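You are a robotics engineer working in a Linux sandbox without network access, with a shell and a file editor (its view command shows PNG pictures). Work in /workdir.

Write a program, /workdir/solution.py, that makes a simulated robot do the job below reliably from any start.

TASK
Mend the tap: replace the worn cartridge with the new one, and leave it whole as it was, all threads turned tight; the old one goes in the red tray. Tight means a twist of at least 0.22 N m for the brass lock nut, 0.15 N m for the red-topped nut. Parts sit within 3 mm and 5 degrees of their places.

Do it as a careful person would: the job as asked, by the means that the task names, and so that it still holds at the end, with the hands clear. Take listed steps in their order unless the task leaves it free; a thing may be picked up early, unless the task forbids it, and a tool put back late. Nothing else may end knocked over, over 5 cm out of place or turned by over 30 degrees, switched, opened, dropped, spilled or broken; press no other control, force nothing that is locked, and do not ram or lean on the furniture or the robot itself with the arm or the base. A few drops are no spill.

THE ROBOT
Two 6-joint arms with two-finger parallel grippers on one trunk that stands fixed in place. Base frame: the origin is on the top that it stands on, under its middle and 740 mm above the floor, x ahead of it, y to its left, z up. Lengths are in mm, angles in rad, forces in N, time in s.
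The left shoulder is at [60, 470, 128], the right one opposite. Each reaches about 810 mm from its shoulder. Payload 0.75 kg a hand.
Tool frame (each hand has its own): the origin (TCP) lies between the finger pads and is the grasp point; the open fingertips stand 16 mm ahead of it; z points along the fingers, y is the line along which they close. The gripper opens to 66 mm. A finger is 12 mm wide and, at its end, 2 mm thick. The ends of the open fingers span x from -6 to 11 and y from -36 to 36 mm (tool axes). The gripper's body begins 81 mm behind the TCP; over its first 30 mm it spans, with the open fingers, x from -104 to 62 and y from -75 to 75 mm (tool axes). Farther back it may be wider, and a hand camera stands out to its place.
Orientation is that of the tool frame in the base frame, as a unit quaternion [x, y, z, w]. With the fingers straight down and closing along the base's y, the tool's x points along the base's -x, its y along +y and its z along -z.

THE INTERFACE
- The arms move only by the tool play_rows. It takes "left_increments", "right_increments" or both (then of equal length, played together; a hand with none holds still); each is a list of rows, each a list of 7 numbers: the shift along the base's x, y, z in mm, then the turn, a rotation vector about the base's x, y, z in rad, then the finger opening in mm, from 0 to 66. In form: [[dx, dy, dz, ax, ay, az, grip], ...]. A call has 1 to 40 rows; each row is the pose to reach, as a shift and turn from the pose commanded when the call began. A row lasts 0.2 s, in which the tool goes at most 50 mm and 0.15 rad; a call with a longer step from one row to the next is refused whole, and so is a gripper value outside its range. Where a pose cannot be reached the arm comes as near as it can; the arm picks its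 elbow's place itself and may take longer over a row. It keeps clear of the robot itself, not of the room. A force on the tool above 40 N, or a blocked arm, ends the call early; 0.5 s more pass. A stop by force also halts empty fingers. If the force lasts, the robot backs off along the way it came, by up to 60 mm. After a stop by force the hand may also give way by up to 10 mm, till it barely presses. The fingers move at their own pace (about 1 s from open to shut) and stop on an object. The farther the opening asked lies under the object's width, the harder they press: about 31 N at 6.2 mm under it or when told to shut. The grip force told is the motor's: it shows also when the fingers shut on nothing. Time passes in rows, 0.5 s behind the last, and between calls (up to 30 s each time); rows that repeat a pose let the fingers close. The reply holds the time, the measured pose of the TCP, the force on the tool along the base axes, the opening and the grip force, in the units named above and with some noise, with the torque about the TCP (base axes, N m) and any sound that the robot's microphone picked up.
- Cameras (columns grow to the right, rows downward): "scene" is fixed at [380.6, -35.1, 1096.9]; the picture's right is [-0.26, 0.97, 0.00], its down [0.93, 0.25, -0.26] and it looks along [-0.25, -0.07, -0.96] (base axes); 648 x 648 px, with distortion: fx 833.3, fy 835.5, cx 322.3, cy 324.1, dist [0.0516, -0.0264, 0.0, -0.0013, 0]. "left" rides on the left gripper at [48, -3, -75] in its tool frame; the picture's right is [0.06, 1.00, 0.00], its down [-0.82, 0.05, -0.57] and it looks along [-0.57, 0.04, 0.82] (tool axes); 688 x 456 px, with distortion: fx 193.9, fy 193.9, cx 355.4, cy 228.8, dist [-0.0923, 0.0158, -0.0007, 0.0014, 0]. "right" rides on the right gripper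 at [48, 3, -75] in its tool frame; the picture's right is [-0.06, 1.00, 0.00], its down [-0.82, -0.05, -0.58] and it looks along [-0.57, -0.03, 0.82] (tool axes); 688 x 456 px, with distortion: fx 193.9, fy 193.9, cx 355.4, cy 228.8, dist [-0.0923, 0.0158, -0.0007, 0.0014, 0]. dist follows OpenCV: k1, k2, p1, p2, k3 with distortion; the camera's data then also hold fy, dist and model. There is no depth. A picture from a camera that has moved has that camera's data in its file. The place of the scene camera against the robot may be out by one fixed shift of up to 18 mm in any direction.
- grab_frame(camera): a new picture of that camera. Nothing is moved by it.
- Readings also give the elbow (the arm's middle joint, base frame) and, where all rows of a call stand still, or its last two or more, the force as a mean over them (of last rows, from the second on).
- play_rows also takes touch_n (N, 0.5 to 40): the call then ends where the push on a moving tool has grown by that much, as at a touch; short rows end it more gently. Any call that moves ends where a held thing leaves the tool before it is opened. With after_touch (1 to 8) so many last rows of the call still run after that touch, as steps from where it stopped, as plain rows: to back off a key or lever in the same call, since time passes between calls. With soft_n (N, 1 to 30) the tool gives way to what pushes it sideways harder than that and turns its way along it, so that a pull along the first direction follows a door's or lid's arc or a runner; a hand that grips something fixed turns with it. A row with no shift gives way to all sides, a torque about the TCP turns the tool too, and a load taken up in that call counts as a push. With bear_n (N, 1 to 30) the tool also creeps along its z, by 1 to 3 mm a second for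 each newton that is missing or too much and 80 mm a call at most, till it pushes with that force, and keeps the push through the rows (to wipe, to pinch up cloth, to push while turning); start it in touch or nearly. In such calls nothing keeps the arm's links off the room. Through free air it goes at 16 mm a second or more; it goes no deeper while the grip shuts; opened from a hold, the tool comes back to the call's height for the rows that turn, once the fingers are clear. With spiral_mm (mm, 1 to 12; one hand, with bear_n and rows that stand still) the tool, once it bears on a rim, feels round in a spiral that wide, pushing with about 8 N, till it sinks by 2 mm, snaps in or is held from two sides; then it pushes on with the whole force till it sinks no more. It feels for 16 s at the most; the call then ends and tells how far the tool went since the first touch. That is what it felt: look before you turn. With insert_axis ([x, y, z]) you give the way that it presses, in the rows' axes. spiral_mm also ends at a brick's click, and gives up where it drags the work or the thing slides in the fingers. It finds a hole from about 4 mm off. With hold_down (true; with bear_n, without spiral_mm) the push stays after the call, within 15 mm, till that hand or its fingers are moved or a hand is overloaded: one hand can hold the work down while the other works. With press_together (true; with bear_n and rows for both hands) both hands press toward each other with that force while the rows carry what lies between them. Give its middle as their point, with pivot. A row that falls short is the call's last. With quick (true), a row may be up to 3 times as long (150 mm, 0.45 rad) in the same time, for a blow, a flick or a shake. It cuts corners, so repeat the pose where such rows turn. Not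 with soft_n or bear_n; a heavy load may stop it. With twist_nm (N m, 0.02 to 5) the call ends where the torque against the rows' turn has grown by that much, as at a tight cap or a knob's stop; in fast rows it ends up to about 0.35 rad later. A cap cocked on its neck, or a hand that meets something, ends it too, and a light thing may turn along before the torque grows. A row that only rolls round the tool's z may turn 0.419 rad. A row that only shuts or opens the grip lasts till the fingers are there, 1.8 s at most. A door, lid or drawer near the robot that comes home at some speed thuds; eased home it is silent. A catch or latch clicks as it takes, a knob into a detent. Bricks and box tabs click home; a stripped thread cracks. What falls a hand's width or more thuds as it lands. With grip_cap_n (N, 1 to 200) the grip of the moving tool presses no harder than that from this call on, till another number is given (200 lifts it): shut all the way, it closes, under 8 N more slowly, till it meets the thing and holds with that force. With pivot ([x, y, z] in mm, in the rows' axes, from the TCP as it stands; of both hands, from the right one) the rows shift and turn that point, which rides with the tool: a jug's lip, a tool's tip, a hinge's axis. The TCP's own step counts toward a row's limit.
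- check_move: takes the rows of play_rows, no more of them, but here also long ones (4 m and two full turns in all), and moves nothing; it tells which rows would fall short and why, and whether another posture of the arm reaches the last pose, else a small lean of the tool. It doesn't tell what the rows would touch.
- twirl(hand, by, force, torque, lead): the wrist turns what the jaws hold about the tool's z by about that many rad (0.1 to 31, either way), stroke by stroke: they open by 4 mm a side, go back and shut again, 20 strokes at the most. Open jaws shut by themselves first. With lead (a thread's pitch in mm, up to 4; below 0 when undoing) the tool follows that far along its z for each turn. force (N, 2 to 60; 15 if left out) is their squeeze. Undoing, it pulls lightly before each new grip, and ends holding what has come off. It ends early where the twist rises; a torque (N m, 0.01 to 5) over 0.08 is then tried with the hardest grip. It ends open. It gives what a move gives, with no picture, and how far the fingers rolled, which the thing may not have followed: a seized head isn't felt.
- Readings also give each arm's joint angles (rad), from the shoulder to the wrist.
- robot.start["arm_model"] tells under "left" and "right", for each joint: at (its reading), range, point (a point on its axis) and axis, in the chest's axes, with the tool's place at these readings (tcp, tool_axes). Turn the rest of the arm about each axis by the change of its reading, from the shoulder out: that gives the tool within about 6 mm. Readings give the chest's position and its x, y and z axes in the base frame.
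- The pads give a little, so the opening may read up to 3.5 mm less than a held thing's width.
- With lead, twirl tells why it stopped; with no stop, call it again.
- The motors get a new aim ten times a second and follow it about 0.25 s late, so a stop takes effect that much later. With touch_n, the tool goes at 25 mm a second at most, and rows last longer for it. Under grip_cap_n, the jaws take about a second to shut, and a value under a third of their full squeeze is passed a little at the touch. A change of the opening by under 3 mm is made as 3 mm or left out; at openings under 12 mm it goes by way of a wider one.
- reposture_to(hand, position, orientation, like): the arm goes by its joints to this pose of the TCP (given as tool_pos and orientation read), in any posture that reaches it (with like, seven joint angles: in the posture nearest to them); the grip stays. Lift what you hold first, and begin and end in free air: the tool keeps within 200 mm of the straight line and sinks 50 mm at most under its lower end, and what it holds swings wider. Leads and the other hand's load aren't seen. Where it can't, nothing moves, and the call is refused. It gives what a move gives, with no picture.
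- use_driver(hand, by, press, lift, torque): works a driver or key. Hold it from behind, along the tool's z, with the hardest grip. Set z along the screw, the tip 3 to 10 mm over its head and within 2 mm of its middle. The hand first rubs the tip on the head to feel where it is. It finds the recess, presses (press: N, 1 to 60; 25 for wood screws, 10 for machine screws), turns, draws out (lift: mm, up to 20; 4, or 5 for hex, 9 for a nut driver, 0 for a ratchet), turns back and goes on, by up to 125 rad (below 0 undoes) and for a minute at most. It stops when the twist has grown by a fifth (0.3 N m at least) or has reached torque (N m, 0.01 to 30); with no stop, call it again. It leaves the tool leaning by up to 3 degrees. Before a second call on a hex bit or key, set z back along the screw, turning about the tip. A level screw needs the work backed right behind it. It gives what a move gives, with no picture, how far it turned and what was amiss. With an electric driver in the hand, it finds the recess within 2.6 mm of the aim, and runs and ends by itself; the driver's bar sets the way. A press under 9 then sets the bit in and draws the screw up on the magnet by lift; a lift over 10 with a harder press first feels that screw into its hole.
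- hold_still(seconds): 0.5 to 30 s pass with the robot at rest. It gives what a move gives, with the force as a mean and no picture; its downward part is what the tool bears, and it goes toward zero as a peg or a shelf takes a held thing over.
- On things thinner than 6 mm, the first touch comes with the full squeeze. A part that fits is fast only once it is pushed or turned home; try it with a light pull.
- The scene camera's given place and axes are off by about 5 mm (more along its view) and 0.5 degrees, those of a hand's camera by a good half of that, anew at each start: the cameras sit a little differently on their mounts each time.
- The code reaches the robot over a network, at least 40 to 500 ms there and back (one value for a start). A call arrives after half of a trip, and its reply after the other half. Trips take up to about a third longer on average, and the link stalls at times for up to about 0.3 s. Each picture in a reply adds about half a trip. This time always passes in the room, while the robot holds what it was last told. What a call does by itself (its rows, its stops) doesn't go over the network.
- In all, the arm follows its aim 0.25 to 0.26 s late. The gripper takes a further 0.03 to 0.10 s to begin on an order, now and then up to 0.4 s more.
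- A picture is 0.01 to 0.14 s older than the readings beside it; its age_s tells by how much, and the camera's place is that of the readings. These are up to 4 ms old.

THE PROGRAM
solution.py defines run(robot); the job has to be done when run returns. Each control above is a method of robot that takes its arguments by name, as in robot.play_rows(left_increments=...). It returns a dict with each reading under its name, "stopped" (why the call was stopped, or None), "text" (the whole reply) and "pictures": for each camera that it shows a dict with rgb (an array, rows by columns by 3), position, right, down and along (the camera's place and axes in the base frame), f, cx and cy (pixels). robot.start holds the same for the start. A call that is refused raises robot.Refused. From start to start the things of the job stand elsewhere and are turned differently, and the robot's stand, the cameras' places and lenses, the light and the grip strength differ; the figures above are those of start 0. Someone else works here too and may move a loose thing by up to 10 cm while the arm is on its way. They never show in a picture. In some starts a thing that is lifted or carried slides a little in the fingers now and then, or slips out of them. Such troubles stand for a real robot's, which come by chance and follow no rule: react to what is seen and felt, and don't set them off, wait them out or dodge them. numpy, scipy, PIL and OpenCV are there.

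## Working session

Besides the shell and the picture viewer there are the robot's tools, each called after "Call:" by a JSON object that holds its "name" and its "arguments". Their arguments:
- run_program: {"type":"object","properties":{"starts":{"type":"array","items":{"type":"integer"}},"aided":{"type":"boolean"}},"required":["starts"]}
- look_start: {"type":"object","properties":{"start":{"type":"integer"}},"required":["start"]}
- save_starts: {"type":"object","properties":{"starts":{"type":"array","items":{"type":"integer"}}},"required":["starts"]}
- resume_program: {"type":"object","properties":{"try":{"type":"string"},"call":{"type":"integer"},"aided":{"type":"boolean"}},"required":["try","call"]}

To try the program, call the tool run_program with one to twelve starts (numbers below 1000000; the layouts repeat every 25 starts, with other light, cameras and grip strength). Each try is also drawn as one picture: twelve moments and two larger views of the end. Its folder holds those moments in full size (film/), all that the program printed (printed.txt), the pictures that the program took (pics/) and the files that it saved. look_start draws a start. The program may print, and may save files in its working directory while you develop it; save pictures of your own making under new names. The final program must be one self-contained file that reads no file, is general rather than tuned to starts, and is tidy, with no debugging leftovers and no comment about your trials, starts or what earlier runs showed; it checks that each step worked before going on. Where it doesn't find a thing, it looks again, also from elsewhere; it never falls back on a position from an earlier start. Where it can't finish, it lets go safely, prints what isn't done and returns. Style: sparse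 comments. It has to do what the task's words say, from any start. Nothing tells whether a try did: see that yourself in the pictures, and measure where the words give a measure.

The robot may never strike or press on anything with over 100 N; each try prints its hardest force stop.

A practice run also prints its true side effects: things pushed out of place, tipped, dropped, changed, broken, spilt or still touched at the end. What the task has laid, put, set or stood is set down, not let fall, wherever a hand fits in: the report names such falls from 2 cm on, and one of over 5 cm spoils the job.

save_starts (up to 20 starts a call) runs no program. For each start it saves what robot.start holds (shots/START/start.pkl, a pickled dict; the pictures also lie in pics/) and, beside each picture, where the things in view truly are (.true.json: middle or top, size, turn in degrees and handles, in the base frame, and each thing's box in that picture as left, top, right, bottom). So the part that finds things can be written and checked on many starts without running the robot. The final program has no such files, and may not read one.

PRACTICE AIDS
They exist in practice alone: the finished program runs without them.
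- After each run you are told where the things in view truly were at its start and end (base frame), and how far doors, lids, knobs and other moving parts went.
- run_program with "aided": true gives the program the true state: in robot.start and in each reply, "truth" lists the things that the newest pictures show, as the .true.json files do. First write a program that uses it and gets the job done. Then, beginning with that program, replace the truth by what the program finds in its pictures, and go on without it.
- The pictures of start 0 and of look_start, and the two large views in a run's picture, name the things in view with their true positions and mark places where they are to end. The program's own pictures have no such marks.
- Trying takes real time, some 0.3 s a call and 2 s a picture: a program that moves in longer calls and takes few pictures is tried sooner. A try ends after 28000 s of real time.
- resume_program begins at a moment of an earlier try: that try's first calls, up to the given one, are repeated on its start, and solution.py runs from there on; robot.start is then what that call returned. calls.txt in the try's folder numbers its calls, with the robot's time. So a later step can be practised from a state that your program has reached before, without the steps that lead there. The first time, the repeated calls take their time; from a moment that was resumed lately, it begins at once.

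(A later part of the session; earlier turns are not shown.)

```bash
cd /workdir; ls; ls dev; wc -l dev/*.py; cat mk.sh; cat dev/p0_const.py dev/p1_kin.py dev/p2_cam.py
```

```text
dev
dev_explore
mk.sh
pics
runs
shots
solution.py
start0
tmp
e1.py
e10.py
e11.py
e12.py
e13.py
e14.py
e15.py
e16.py
e17.py
e18.py
e2.py
e20.py
e3.py
e4.py
e5.py
e6.py
e7.py
e8.py
e9.py
p0_const.py
p1_kin.py
p2_cam.py
p3_edges.py
p3b_shapes.py
p3c_search.py
p4_arm.py
p5_parts.py
p6_bench.py
p7_job.py
x_common.py
x_harness.py
   26 dev/e1.py
   22 dev/e10.py
   18 dev/e11.py
   25 dev/e12.py
   16 dev/e13.py
    9 dev/e14.py
   22 dev/e15.py
   25 dev/e16.py
   19 dev/e17.py
   46 dev/e18.py
   12 dev/e2.py
    4 dev/e20.py
   17 dev/e3.py
   19 dev/e4.py
   19 dev/e5.py
   17 dev/e6.py
   22 dev/e7.py
   27 dev/e8.py
   19 dev/e9.py
   27 dev/p0_const.py
   72 dev/p1_kin.py
   56 dev/p2_cam.py
   69 dev/p3_edges.py
   98 dev/p3b_shapes.py
   57 dev/p3c_search.py
  247 dev/p4_arm.py
   64 dev/p5_parts.py
  192 dev/p6_bench.py
  297 dev/p7_job.py
   57 dev/x_common.py
   95 dev/x_harness.py
 1715 total
#!/bin/bash
cd /workdir; cat dev/p[0-9]*.py dev/x_harness.py "${1:-dev/e20.py}" > solution.py; python3 -c "import ast;ast.parse(open('solution.py').read())"
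"""Replaces the tap's cartridge: strips the tap, swaps the cartridge and builds the tap up again."""
import cv2
import numpy as np
from scipy import ndimage as ndi
from scipy.optimize import least_squares
from scipy.spatial.transform import Rotation as Rot

SIDE = {'right': 1.0, 'left': -1.0}
UP = np.array([0.0, 0.0, 1.0])
TOOL_LENGTH = 199.7
WRIST_REACH = 592.0
STIFFNESS = np.array([70.0, 160.0, 165.0, 80.0, 75.0, 21.0])
LAG = np.array([[-0.39, -1.85, -1.55, -0.09, -0.12, -0.13], [0.39, 1.1, 1.2, 0.09, 0.12, 0.13]]) / STIFFNESS

TABLE = np.array([114.0, 134.0, 156.0])
PLATE = (49.5, 64.5, 13.5)
RED_RIM = (11.75, 165.3)
STEM_TOP = 164.0
CELL = 5.0


class Trouble(Exception):
    """A step failed and the job cannot go on."""


class Lost(Trouble):
    """A part is not where it was thought to be."""


def rz(a):
    c, s = np.cos(a), np.sin(a)
    return np.array([[c, -s, 0], [s, c, 0], [0, 0, 1.0]])


def ry(a):
    c, s = np.cos(a), np.sin(a)
    return np.array([[c, 0, s], [0, 1.0, 0], [-s, 0, c]])


def rotm(w):
    return Rot.from_rotvec(w).as_matrix()


def rotv(R):
    return Rot.from_matrix(R).as_rotvec()


def down(yaw):
    return rz(yaw) @ ry(np.pi)


def heading(R):
    return np.arctan2(-R[0, 1], R[1, 1])


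def wrap(a, period=2 * np.pi):
    return (a + period / 2) % period - period / 2


def shoulder(hand):
    return np.array([60.0, -470.0 * SIDE[hand], 128.0])


def chain(hand, q):
    s = SIDE[hand]
    R1 = rz(s * q[0])
    R3 = R1 @ ry(q[1] + q[2])
    R4 = R3 @ rz(s * q[3])
    R5 = R4 @ ry(q[4])
    S = shoulder(hand)
    E = S + R1 @ ry(q[1]) @ [59.55, 0, 300.0]
    W = E + 300.0 * R3[:, 2]
    axes = np.array([s * UP, R1[:, 1], R1[:, 1], s * R3[:, 2], R4[:, 1], s * R5[:, 2]])
    return W + TOOL_LENGTH * R5[:, 2], R5 @ rz(s * q[5]), axes, np.array([S, S, E, W, W, W])


def fk(hand, q):
    return chain(hand, q)[:2]


def jacobian(hand, q):
    p, _, axes, points = chain(hand, q)
    return np.vstack([np.cross(axes, p - points).T, axes.T])


def ik(hand, p, R, roll=0.0):
    """Elbow-up joint angles for a tool pose, the wrist roll nearest to `roll`; None if out of reach."""
    s = SIDE[hand]
    w = p - TOOL_LENGTH * R[:, 2] - shoulder(hand)
    upper, fore, d = np.hypot(59.55, 300.0), 300.0, np.linalg.norm(w)
    if not 60 < d < upper + fore:
        return None
    waist = np.arctan2(w[1], w[0])
    line = np.arctan2(np.hypot(w[0], w[1]), w[2])
    q1 = line - np.arccos((upper ** 2 + d * d - fore ** 2) / (2 * upper * d)) - np.arctan2(59.55, 300.0)
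    q12 = line + np.arccos((fore ** 2 + d * d - upper ** 2) / (2 * fore * d))
    M = (rz(waist) @ ry(q12)).T @ R
    a, c = np.arctan2(M[1, 2], M[0, 2]), np.arctan2(M[2, 1], -M[2, 0])
    return np.array([s * waist, q1, q12 - q1, s * a, np.arccos(np.clip(M[2, 2], -1, 1)), roll + wrap(s * c - roll)])


class View:
    """One picture with its lens and the camera pose that goes with it."""

    def __init__(self, pic):
        self.develop(np.asarray(pic['rgb']).astype(np.float32))
        u, _, vt = np.linalg.svd(np.array([pic['right'], pic['down'], pic['along']], float).T)
        self.pose = np.array(pic['position'], float), u @ vt
        self.f = np.array([pic['f'], pic.get('fy', pic['f'])], float)
        self.c = np.array([pic['cx'], pic['cy']], float)
        self.dist = np.array(pic.get('dist', np.zeros(5)), float)

    def develop(self, rgb):
        """Takes out the camera's brightness and colour cast, with the blue table top as the reference."""
        some = rgb[::4, ::4].reshape(-1, 3)
        some = some[(abs(blueness(some) - 0.17) < 0.11) & (some[:, 1] > 80)]
        self.rgb = rgb * (TABLE / np.median(some, 0)).astype(np.float32) if len(some) > 200 else rgb
        self.tint = cv2.GaussianBlur(self.rgb @ np.float32([[0.2, 0.9, 0], [0.2, -0.9, 1], [0.2, 0, -1]]), (0, 0), 0.5)
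        r, g, b = np.moveaxis(cv2.GaussianBlur(self.rgb, (0, 0), 0.7) + 1, -1, 0)
        red = (r > 1.75 * g) & (r > 1.6 * b) & (r > 50)
        table = (abs(np.log(r / g) + 0.16) < 0.09) & (abs(np.log(b / g) - 0.15) < 0.08) & (g > 55)
        self.colours = {
            'red': red,
            'brass': (b < 0.8 * g) & (r > 0.95 * g) & (r > 40) & ~red,
            'blue': (r < 0.55 * b) & (g < 0.72 * b) & (b > 55),
            'white': (abs(np.log(r / b)) < 0.17) & (g > 140),
            'table': table,
            'thing': ~table & (g > 75)}

    def project(self, P, pose=None):
        p, R = pose or self.pose
        X = (np.asarray(P, float) - p) @ R
        n = np.clip(X[..., :2] / np.maximum(X[..., 2:], 1e-3), -3, 3)
        x, y = n[..., 0], n[..., 1]
        k1, k2, p1, p2, k3 = self.dist
        r2 = np.minimum(x * x + y * y, 1.5 * ((self.c / self.f) ** 2).sum())
        g = 1 + r2 * (k1 + r2 * (k2 + r2 * k3))
        bent = [x * g + 2 * p1 * x * y + p2 * (r2 + 2 * x * x), y * g + p1 * (r2 + 2 * y * y) + 2 * p2 * x * y]
        return np.stack(bent, -1) * self.f + self.c

    def inside(self, uv, margin=0):
        rows, cols = self.rgb.shape[:2]
        return (uv[..., 0] >= margin) & (uv[..., 0] < cols - margin) & (uv[..., 1] >= margin) & (uv[..., 1] < rows - margin)

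    def sample(self, uv, img=None):
        img = self.rgb if img is None else img
        if img.ndim == 3:
            return np.stack([self.sample(uv, img[..., k]) for k in range(3)], -1)
        return ndi.map_coordinates(img, [uv[..., 1], uv[..., 0]], order=1, mode='nearest')

    def shows(self, colour, P):
        """Which of these points look that colour."""
        uv = np.rint(self.project(P)).astype(int)
        inside = self.inside(uv)
        return inside & self.colours[colour][uv[..., 1] * inside, uv[..., 0] * inside]
```

```bash
cd /workdir; cat dev/p4_arm.py dev/p5_parts.py
```

```text
def sag(q):
    """How far gravity pulls the joints past their command."""
    forearm = np.sin(q[1] + q[2])
    return np.array([0, 0.009 * forearm + 0.012 * np.sin(q[1] + 0.2), 0.011 * forearm, 0, 0, 0])


class Arm:
    """One arm, worked in the tap's frame (origin on the table under its axis).

    cal holds the tap's place and turn, the joints' reading errors and the camera's mounting error.
    """

    JOINTS = [0, 1, 3, 4, 5, 6]
    SPREAD = np.r_[30, 30, 8, 0.1, 0.005, [0.035] * 5, 3, 3, 3, [0.005] * 3]

    def __init__(self, robot, hand):
        self.robot, self.hand = robot, hand
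        self.limits = np.array(robot.start['arm_model'][hand]['range'])[self.JOINTS].T
        self.expect(np.zeros(3), 0.0)
        self.read(robot.start)
        self.aim = self.felt_aim()
        self.grip = 66.0
        self.holds = None
        s = SIDE[hand]
        self.mount = np.array([47.6, 2.9 * s, -75.1]), Rot.from_matrix(
            [[-0.06 * s, -0.8168, -0.5738], [0.9982, -0.0493 * s, -0.0343 * s], [0, -0.5749, 0.8182]]).as_matrix()

    def expect(self, place, turn):
        """Begins a calibration from a guess of the tap's place and turn in the base frame."""
        self.prior = np.r_[place, turn, np.zeros(12)]
        self.cal = self.prior.copy()
        self.sightings = []

    def joints_at(self, p, R, guess):
        q = ik(self.hand, p, R, guess[5])
        return guess if q is None or abs(q - guess).max() > 0.1 else q

    def read(self, reply):
        h = self.hand
        told = np.array(reply[h + '_joint angles'])[self.JOINTS]
        self.q = self.joints_at(np.array(reply[h + '_tool_pos']), Rot.from_quat(reply[h + '_orientation']).as_matrix(), told)
        self.opening = reply[h + '_opening']
        self.force = np.array(reply.get(h + '_mean force', reply[h + '_ft_force']))
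        self.torque = np.array(reply[h + '_ft_torque'])
        self.reply = reply

    def tool(self, q=None, cal=None):
        cal = self.cal if cal is None else cal
        p, R = fk(self.hand, (self.q if q is None else q) + cal[4:10])
        back = rz(-cal[3])
        return back @ (p - cal[:3]), back @ R

    def place(self):
        return self.tool()[0]

    def ahead(self):
        """The yaw at which the hand faces the way the robot does."""
        return -self.cal[3]

    def yaw(self, R=None):
        R = self.tool()[1] if R is None else R
        return self.ahead() + wrap(heading(R) - self.ahead())

    def eye(self, cal=None):
        cal = self.cal if cal is None else cal
        return self.mount[0] + cal[10:13], rotm(cal[13:]) @ self.mount[1]

    def camera(self, q, cal=None):
        (p, R), (e, E) = self.tool(q, cal), self.eye(cal)
        return p + R @ e, R @ E

    def from_base(self, p):
        return (np.asarray(p, float) - self.cal[:3]) @ rz(self.cal[3])

    def to_base(self, p):
        return rz(self.cal[3]) @ p + self.cal[:3]

    def solve(self, p, R):
        q = ik(self.hand, self.to_base(p), rz(self.cal[3]) @ R)
        return None if q is None else q - self.cal[4:10]

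    def can_take(self, p, R):
        q = self.solve(p, R)
        return q is not None and bool(np.all((q > self.limits[0] + 0.12) & (q < self.limits[1] - 0.12)))

    def ceiling(self, p):
        """The greatest height that the downward hand reaches over p."""
        out, foot = self.from_base(shoulder(self.hand)), p[:2]
        spare = WRIST_REACH ** 2 - ((foot - out[:2]) ** 2).sum()
        return out[2] - TOOL_LENGTH + np.sqrt(max(spare, 0))

    def within_reach(self, p):
        """p, or the nearest place at its height that the downward hand reaches."""
        out = self.from_base(shoulder(self.hand))
        most = np.sqrt((WRIST_REACH - 1) ** 2 - (p[2] + TOOL_LENGTH - out[2]) ** 2)
        away = (p - out)[:2]
        return np.r_[out[:2] + away * min(1, most / np.linalg.norm(away)), p[2]]

    def felt_aim(self):
        """The joints' command as the motors' effort shows it."""
        _, _, axes, points = chain(self.hand, self.q)
        effort = np.r_[np.cross(axes[:3], points[3] - points[:3]) @ self.force / 1000, axes[3:] @ self.torque]
        return self.q - sag(self.q) - effort / STIFFNESS

    def led(self, path):
        """Commands for a path of joint angles, each ahead by the lag that friction will cause."""
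        lead = np.clip(self.aim + sag(self.q) - self.q, *LAG)
        last, aims = self.q.copy(), []
        for q in path:
            moves = abs(q - last) > 4e-4
            lead = np.where(moves, np.where(q > last, LAG[1], LAG[0]), lead)
            last = np.where(moves, q, last)
            aims.append(q - sag(q) + lead)
        return aims

    def send(self, aims, grip=None, rest=2, free=False, **options):
        """Plays joint commands. In free air the motors' effort corrects the running account of the command."""
        self.grip = self.grip if grip is None else grip
        p0, R0 = fk(self.hand, self.aim)
        poses = [fk(self.hand, aim) for aim in aims + aims[-1:] * rest]
        rows = [[float(v) for v in (*(p - p0), *rotv(R @ R0.T), self.grip)] for p, R in poses]
        self.read(self.robot.play_rows(**{self.hand + '_increments': rows}, **options))
        trust = 1.0 if self.reply['stopped'] else 0.5 * free
        self.aim = aims[-1] + trust * (self.felt_aim() - aims[-1])
        if self.holds and self.opening < self.holds.width - 6:
            raise Lost('the %s slipped out of the fingers' % self.holds.name)
        return self.reply['stopped']

    def play(self, path, grip=None, rest=2, **options):
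        return self.send(self.led(path), grip, rest, **options)

    def fingers(self, grip):
        self.send([self.aim], grip, rest=1)

    def slack(self):
        """Takes the load off the joints where they stand."""
        self.send([self.q - sag(self.q) + LAG.mean(0)], rest=1)

    def release(self, grip):
        self.slack()
        self.holds = None
        self.fingers(grip)

    def roll(self, by, **options):
        """Turns the hand about its axis, anticlockwise as seen from above."""
        by *= -SIDE[self.hand]
        n = int(np.ceil(abs(by) / 0.38))
        start = np.r_[self.aim[:5], self.q[5] + LAG[int(by > 0), 5]]
        return self.send([start + np.r_[0, 0, 0, 0, 0, by * (k + 1) / n] for k in range(n)], rest=1, **options)

    def bear(self, q, force):
        """Presses straight down with this force from the posture q."""
        effort = -force * jacobian(self.hand, q)[2] / 1000
        aim = q - sag(q) + effort / STIFFNESS + np.where(abs(effort) > 0.3, np.where(effort > 0, LAG[1], LAG[0]), 0)
        self.send([(self.aim + aim) / 2, aim])

    def line(self, p, R, speed, ease=True):
        p0, R0 = self.tool()
        swing = self.yaw(R) - self.yaw()
        lean = rotv(R @ (rz(swing) @ R0).T)
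        n = max(np.linalg.norm(p - p0) / (0.2 * speed), (abs(swing) + np.linalg.norm(lean)) / 0.125) * (1.5 if ease else 1)
        t = np.linspace(0, 1, int(n) + 2)[1:]
        path = [self.solve(p0 + (p - p0) * s, rotm(lean * s) @ rz(swing * s) @ R0) for s in (t * t * (3 - 2 * t) if ease else t)]
        if any(q is None for q in path):
            raise Trouble('a pose is out of reach of the %s arm' % self.hand)
        return path

    def move(self, p, R=None, speed=170.0, grip=None, tol=None, free=True):
        """Straight move; with tol, nudges until the tool is that near."""
        p, R = np.asarray(p, float), self.tool()[1] if R is None else R
        path = self.line(p, R, speed)
        for k in range(0, len(path), 36):
            if self.play(path[k:k + 36], grip, free=free):
                raise Trouble('the %s arm was stopped: %s' % (self.hand, self.reply['stopped']))
        if tol:
            self.settle(p, R, tol)

    def settle(self, p, R, tol):
        goal = self.solve(p, R)
        for _ in range(6):
            now, Rn = self.tool()
            if np.linalg.norm((now - p) * [1, 1, 0.7]) < tol and np.linalg.norm(rotv(Rn @ R.T)) < 0.015 * tol:
                break
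            self.play([self.q + (goal - self.q) * 0.5, goal], free=True)

    def lower(self, p, R, step):
        """Goes down to p in steps; False if something holds the tool back."""
        top = self.place()[2]
        for z in np.linspace(top, p[2], int(np.ceil(max(top - p[2] - 1, 0) / step)) + 1)[1:]:
            self.play(self.line(np.r_[p[:2], z], R, 30, ease=False), rest=1)
            if self.place()[2] - z > 3:
                return False
        return True

    def look(self):
        view = View(self.robot.grab_frame(camera=self.hand)['pictures'][self.hand])
        R = view.pose[1] @ self.mount[1].T
        view.q = self.joints_at(view.pose[0] - R @ self.mount[0], R, self.q)
        view.opening = self.opening
        view.pose = self.camera(view.q)
        return view

    def misfit(self, cal):
        out = [(cal - self.prior) / self.SPREAD]
        for view, of_fingers, P, uv, n in self.sightings:
            pose = self.eye(cal) if of_fingers else self.camera(view.q, cal)
            out.append(((view.project(P, pose) - uv) * n).sum(1) / (0.6 if of_fingers else 0.4))
        return np.concatenate(out)

    def refit(self):
        self.cal = least_squares(self.misfit, self.cal, loss='soft_l1', x_scale=self.SPREAD, max_nfev=15).x

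    def sight_fingers(self, view):
        """Adds the fingertips in a picture to the calibration."""
        P, T, finger = finger_outline(view.opening)
        uv = view.project(P, self.eye())
        t = view.project(P + 0.05 * T, self.eye()) - uv
        n = np.c_[-t[:, 1], t[:, 0]] * finger[:, None]
        n /= np.linalg.norm(n, axis=1)[:, None]
        dark = -view.rgb.mean(2)
        for s in (1, -1):
            uv[finger == s] += best_shift(view, uv[finger == s], n[finger == s], 22, dark)
        found, uv = find_edges(view, uv, n, 3, finger_step)
        self.sightings.append((view, True, P[found], uv[found], n[found]))
        self.refit()

    def sight_tap(self, view):
        """Adds the plate's outline and the red nut's rim in a picture to the calibration; False if they don't fit."""
        outlines = [(plate_outline(), plate_step, view.rgb[..., 0]), (ring(*RED_RIM), red_step, view.rgb[..., 0] - view.rgb[..., 1])]
        known, before = len(self.sightings), self.cal
        for search, reach in ((25, 6), (6, 4), (0, 2)):
            del self.sightings[known:]
            for (P, out), step, signal in outlines:
                uv, n = normals(view, self.camera(view.q), P, out)
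                if search:
                    uv += best_shift(view, uv, n, search, signal)
                found, uv = find_edges(view, uv, n, reach, step)
                self.sightings.append((view, False, P[found], uv[found], n[found]))
            self.refit()
        view.pose = self.camera(view.q)
        if sum((abs(((view.project(P) - uv) * n).sum(1)) < 0.7).sum() for _, _, P, uv, n in self.sightings[known:]) > 35:
            return True
        del self.sightings[known:]
        self.cal = before
        return False


class Thread:
    """run: the turn from the first bite to the seat; stiffness: N m a rad once seated; tight and aim: twists."""

    def __init__(self, run, rise, stiffness, tight, aim):
        self.run, self.rise, self.stiffness, self.tight, self.aim = run, rise, stiffness, tight, aim


class Part:
    """A part of the tap, and where it was last seen or left.

    seat is the height of its foot on the tap and entry that at which it begins to engage;
    hang is the TCP's height over its foot in a grip, and width the fingers' gap on it.
    """

    def __init__(self, name, shape, marks, radius, seat, entry, hang, width, thread=None, period=None):
        self.name, self.shape, self.marks, self.radius = name, shape, marks, radius
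        self.seat, self.entry, self.hang, self.width, self.thread, self.period = seat, entry, hang, width, thread, period
        self.opening = min(width + 16, 66)
        self.turns = np.arange(-4, 4) * period / 8 if period else (0.0,)
        self.at, self.turn = seat * UP, 0.0
        self.axis, self.home_turn = np.zeros(3), 0.0
        self.on_tap = True
        self.held = None

    def column(self):
        return [*self.at[:2], self.radius, self.at[2] + self.shape.height]


def tap_parts():
    """The red nut, handle, dome, lock nut, worn cartridge and new cartridge."""
    def band(radius, z):
        return ring(radius, z, 12)[0]

    stem = ('brass', np.array([[0, 0, z] for z in (42, 46, 56, 68, 80.0)]))
    cartridge = Shape([(0, 0), (15.75, 0), (15.9, 29.5), (10.65, 29.51), (10.65, 38.5), (6.65, 38.51), (6.65, 48.7),
                       (3.78, 48.71), (3.78, 88), (0, 88)])
    handle = Shape([(0, 0), (15.3, 0), (17.6, 23.2), (14.2, 28), (4.35, 28), (4.35, 20)], (2, 3, 4),
                   (17, [(4, 17.5), (4.001, 21.5), (5.8, 25.2), (5.8, 27.9), (4, 28.8), (0, 29.1)]))
    return (
        Part('red-topped nut', Shape([(0, 0), (12, 0), (12, 12.9), (8, 15.5), (0, 16.5)], (2,)),
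             [('red', band(8, 14.5))], 12, 152, STEM_TOP, 20.8, 23.5, Thread(18.9, 2.4, 0.74, 0.15, 0.25)),
        Part('cross handle', handle, [('white', band(10, 28)), ('brass', ring(25, 18, 4)[0])],
             29, 124, STEM_TOP, 27.5, 33.1, period=np.pi / 2),
        Part('dome cover', Shape([(0, 0), (28, 0), (28.2, 18), (26.5, 36.7), (23.3, 39.2), (12.25, 41.8), (12.25, 30)], (3, 5)),
             [('brass', np.vstack([band(23, 38), band(24, 8)]))], 28, 79, 111, 29.4, 56),
        Part('lock nut', Shape([(0, 0), (23.5, 0), (23.5, 28.9), (11.95, 28.9), (11.95, 20)], (2, 3)),
             [('brass', band(20, 29))], 23.5, 81, 93, 28, 46.5, Thread(19.1, 4.4, 2.6, 0.22, 0.38)),
        Part('worn cartridge', cartridge, [('brass', band(11, 20)), stem], 16, 76, 92, 39, 30.5),
        Part('new cartridge', cartridge, [('blue', band(11, 15)), stem], 16, 76, 92, 39, 30.5))


def clearance(p, yaw, opening, columns, load=None):
    """The least gap between the downward hand at p and upright columns (x, y, radius, top)."""
    half = opening / 2
    boxes = [[-12, 12, half + 12, -20], [-15, 15, half + 23, -2], [-18, 18, half + 35, 18], [-24, 24, 76, 40],
             [-65, -40, 12, 65], [-32, 32, 76, 72], [0, 115, 27, 81]]
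    if load:
        boxes.append([-load.radius, load.radius, load.radius, -load.hang])
    back, front, side, bottom = np.array(boxes, float).T[:, :, None]
    x, y = ((columns[:, :2] - p[:2]) @ rz(yaw)[:2, :2]).T
    beside = np.hypot(np.maximum(0, np.maximum(back - x, x - front)), np.maximum(0, abs(y) - side)) - columns[:, 2]
    return np.maximum(beside, p[2] + bottom - columns[:, 3]).min()
```

```bash
cd /workdir; cat dev/p6_bench.py
```

```text
class Bench:
    """What is known of the table top, and how the hands get about on it."""

    def __init__(self, robot):
        self.robot = robot
        self.arms = [Arm(robot, hand) for hand in SIDE]
        self.main, self.busy = self.arms[0], None
        self.parts = tap_parts()
        self.red, self.handle, self.dome, self.lock, self.worn, self.new = self.parts
        self.new.on_tap, self.new.at = False, None
        self.tray = None
        self.cells = lattice(np.zeros(3), 480, CELL)
        self.bare = np.zeros(self.cells.shape[:2], bool)

    def columns(self, arm, but=None):
        """Everything that stands on the table, as (x, y, radius, top)."""
        robot = [(0, 0, 50, 45), (0, 0, 42, 110)] + [(-0.27 * rise, 0, 20, 160 + rise) for rise in range(0, 300, 50)]
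        robot += [(*shoulder(hand)[:2], *size) for hand in SIDE for size in ((115, 25), (80, 230))]
        out = [[*arm.from_base((x, y, 0))[:2], radius, top] for x, y, radius, top in robot]
        out += [[0, 0, 22, 92], [0, 76, 14, 6], [0, -76, 14, 6]] + [[x, 0, 12, 62] for x in range(30, 120, 17)]
        out += [[x, y, 36, 14] for x, y, _ in corners(22, 37, 0)]
        out += [part.column() for part in self.parts if part.at is not None and part is not but and part is not arm.holds]
        return np.array(out + ([] if self.tray is None else [[*self.tray[:2], 90, 30]]), float)

    def yaws(self, arm, p, opening, options=None, but=None):
        """The yaws that the hand can take at p and its clearance at each; things right under it don't count."""
        columns = self.columns(arm, but)
        columns = columns[np.linalg.norm(columns[:, :2] - p[:2], axis=1) > 35]
        options = arm.ahead() + np.arange(-21, 22) / 10 if options is None else np.asarray(options)
        options = np.array([yaw for yaw in options if abs(yaw - arm.ahead()) < 2.15 and arm.can_take(p, down(yaw))])
        if not len(options):
            raise Trouble('a place is out of reach of the %s arm' % arm.hand)
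        return options, np.array([clearance(p, yaw, opening, columns) for yaw in options])

    def best_yaw(self, arm, p, opening, wish=None, options=None, but=None):
        options, gaps = self.yaws(arm, p, opening, options, but)
        best = np.argmax(np.minimum(gaps, 22) - 5 * abs(options - (arm.ahead() if wish is None else wish)))
        return options[best], gaps[best]

    def arc(self, arm, p, opening):
        """The range of yaw through which the hand can turn at p."""
        options, gaps = self.yaws(arm, p, opening)
        runs, _ = ndi.label(gaps >= min(18, gaps.max() - 8))
        options = options[runs == np.bincount(runs)[1:].argmax() + 1]
        middle = np.clip(arm.ahead(), min(options[0] + 1.6, options.mean()), max(options[-1] - 1.6, options.mean()))
        return max(options[0], middle - 1.6), min(options[-1], middle + 1.6)

    def travel(self, arm, p, yaw, grip=None):
        """Up, across by a clear way and down to p."""
        if self.busy not in (None, arm):
            self.park(self.busy)
        self.busy = arm
        start, first, columns = arm.place(), arm.yaw(), self.columns(arm)
        low = max(start[2], p[2], 102 + (arm.holds.hang if arm.holds else 20))
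        home = arm.from_base(shoulder(arm.hand)) - (start + p) / 2
        detours = [0 * UP, rz(arm.ahead()) @ [90, 0, 0], home * [90, 90, 0] / np.linalg.norm(home)]
        best = -np.inf, None
        for detour in detours:
            for level in np.arange(low, max(low + 1, 250), 15):
                way = [start, (start + p) / 2 + detour, p] if detour.any() else [start, p]
                way = np.array([[*w[:2], min(level, arm.ceiling(w))] for w in way])
                along = np.linspace(0, len(way) - 1, 25)
                path = np.array([np.interp(along, range(len(way)), c) for c in way.T]).T
                gap = min(clearance(w, a, 66, columns, arm.holds) for w, a in zip(path, np.linspace(first, yaw, 25)))
                if min(gap, 9) > best[0] + 0.5:
                    best = min(gap, 9), way
        way = best[1]
        if way[0][2] > start[2] + 2:
            arm.move(way[0], down(first))
        for w, a in zip(way[1:], np.linspace(first, yaw, len(way))[1:]):
            arm.move(w, down(a), grip=grip)
        if way[-1][2] > p[2] + 2:
            arm.move(p, down(yaw))

    def park(self, arm):
        self.busy = None
        self.travel(arm, arm.from_base(shoulder(arm.hand) + [240, 30 * SIDE[arm.hand], 130]), arm.ahead())
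        self.busy = None

    def look_from(self, arm, p, yaw, grip=None):
        p = arm.within_reach(p)
        self.travel(arm, p, self.best_yaw(arm, p, 66, yaw)[0], grip)
        return arm.look()

    def find_tap(self):
        """A rough place and turn of the tap in the base frame, with the arms out of the way."""
        for arm in self.arms:
            arm.move(shoulder(arm.hand) + [240, 30 * SIDE[arm.hand], 170], down(0))
        middle = np.array([100.0, 0, 0])
        found = spot_tap(View(self.robot.grab_frame(camera='scene')['pictures']['scene']), middle, 400, [RED_MARK])
        for arm, x, y in [(arm, x, y) for arm in self.arms for x, y in ((150, 60), (150, 200), (280, 120))]:
            if not found:
                arm.move([x, -y * SIDE[arm.hand], 290], down(0))
                found = spot_tap(arm.look(), middle, 400)
                arm.move(shoulder(arm.hand) + [240, 30 * SIDE[arm.hand], 170], down(0))
        if not found:
            raise Trouble('the tap was not found')
        return found

    def calibrate(self, arm):
        """Measures the arm against the tap from several sides; returns the pictures."""
        side, views = SIDE[arm.hand], []

        def vantage(forward, outward, z, yaw):
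            p = rz(arm.ahead()) @ [forward, -side * outward, z]
            return self.look_from(arm, p, arm.ahead() + side * yaw, 66)

        for pose in ((40, 60, 270, 0), (40, 30, 250, 0.5), (80, 110, 260, 0), (20, 0, 240, 0)):
            view = vantage(*pose)
            found = spot_tap(view, np.zeros(3), 140)
            if found:
                arm.expect(arm.to_base(found[0]) * [1, 1, 0], wrap(arm.cal[3] + found[1]))
                arm.sight_fingers(view)
                if arm.sight_tap(view):
                    views.append(view)
                    break
        else:
            raise Trouble('the %s hand did not find the tap' % arm.hand)
        poses = [(-10, 180, 230, 0.2), (130, 160, 220, 0), (70, 0, 230, 0), (0, 0, 212, 1.4), (0, 0, 202, -0.9)]
        for pose in poses if arm.ceiling(np.zeros(3)) > 210 else poses[:-1]:
            views.append(vantage(*pose))
            arm.sight_fingers(views[-1])
            arm.sight_tap(views[-1])
        if len(arm.sightings) < len(views) + 2 * 3:
            raise Trouble('the %s hand saw too little of the tap' % arm.hand)
        for view in views:
            view.pose = arm.camera(view.q)
        return views

    def survey(self):
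        place, turn = self.find_tap()
        for arm in self.arms:
            arm.expect(place, turn)
        views = [view for arm in sorted(self.arms, key=lambda arm: arm.ceiling(np.zeros(3))) for view in self.calibrate(arm)]
        for view in views:
            self.bare |= view.shows('table', self.cells)
        self.see_tray(views)
        self.see(views, self.new)
        if self.tray is None:
            self.search(self.see_tray, 'red tray')
        self.main = max(self.arms, key=lambda arm: (
            min(arm.ceiling(np.zeros(3)), 250), np.linalg.norm(arm.from_base(shoulder(arm.hand)) - self.tray)))

    def see_tray(self, views):
        found = [widest(ndi.binary_fill_holes(view.shows('red', self.cells + 15 * UP)), self.cells) for view in views]
        found = [(middle, radius) for middle, radius in found if 45 < radius < 110]
        if found:
            self.tray = max(found, key=lambda f: -abs(f[1] - 75))[0] + 4 * UP
        return bool(found)

    def see(self, views, part, middle=np.zeros(3), half=450, ground='table'):
        """Looks for a part that stands on the table round middle, and notes where it is."""
        marks = part.marks + [(ground, ring(part.radius + 9, 0, 12)[0])]
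        others = np.array([other.at for other in self.parts if other is not part and other.at is not None])
        best = 0.4
        for view in views:
            for p, turn, like in guesses(view, marks, lattice(middle, half, 1.5 if half < 50 else 4), part.turns):
                spread = [4, 4, 0.3, 1e-3, 1e-3, 0.15 if part.period else 1e-3]
                p, R, share = fit_shape(view, part.shape, p, rz(turn), spread, (5, 3, 1.5))
                if share * like > best and np.linalg.norm((others - p)[:, :2], axis=1).min() > 25:
                    best, part.at, part.on_tap = share * like, p, False
                    part.turn += wrap(heading(R) - part.turn, part.period) if part.period else 0
        return best > 0.4

    def search(self, spot, name):
        """Looks round with both hands until spot finds the thing in a picture."""
        for arm in sorted(self.arms, key=lambda arm: arm is not self.busy):
            side = SIDE[arm.hand]
            for x, y, yaw in ((170, 170, 0), (60, 190, 0.4), (260, 60, 0), (250, 280, 0), (-20, 260, 0), (200, 0, 1.2)):
                p = arm.from_base([x, -side * y, 220])
                if spot([self.look_from(arm, p, arm.ahead() + side * yaw, None if arm.holds else 66)]):
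                    return
            if arm.holds:
                break
        raise Trouble('the %s was not found' % name)

    def free_spot(self, part, arms):
        """Bare table near the tap that all these arms reach, with room for the hand."""
        room = ndi.distance_transform_edt(self.bare)[::2, ::2].ravel() * CELL
        cells = self.cells[::2, ::2].reshape(-1, 3)
        columns = self.columns(arms[0], part)
        gap = (np.linalg.norm(cells[:, None, :2] - columns[:, :2], axis=2) - columns[:, 2]).min(1)
        cost = np.linalg.norm(cells, axis=1) + 4 * np.maximum(70 - room, 0) + 4 * np.maximum(70 - gap, 0)
        for k in np.argsort(cost):
            p = cells[k] + part.hang * UP
            if min(room[k] - 12, gap[k] - 20) > part.radius and all(
                    arm.ceiling(p) > 170 and np.linalg.norm((p - arm.from_base(shoulder(arm.hand)))[:2]) > 220
                    and self.best_yaw(arm, p, part.opening, but=part)[1] > 18 for arm in arms):
                return cells[k]
        raise Trouble('no room on the table for the %s' % part.name)
```

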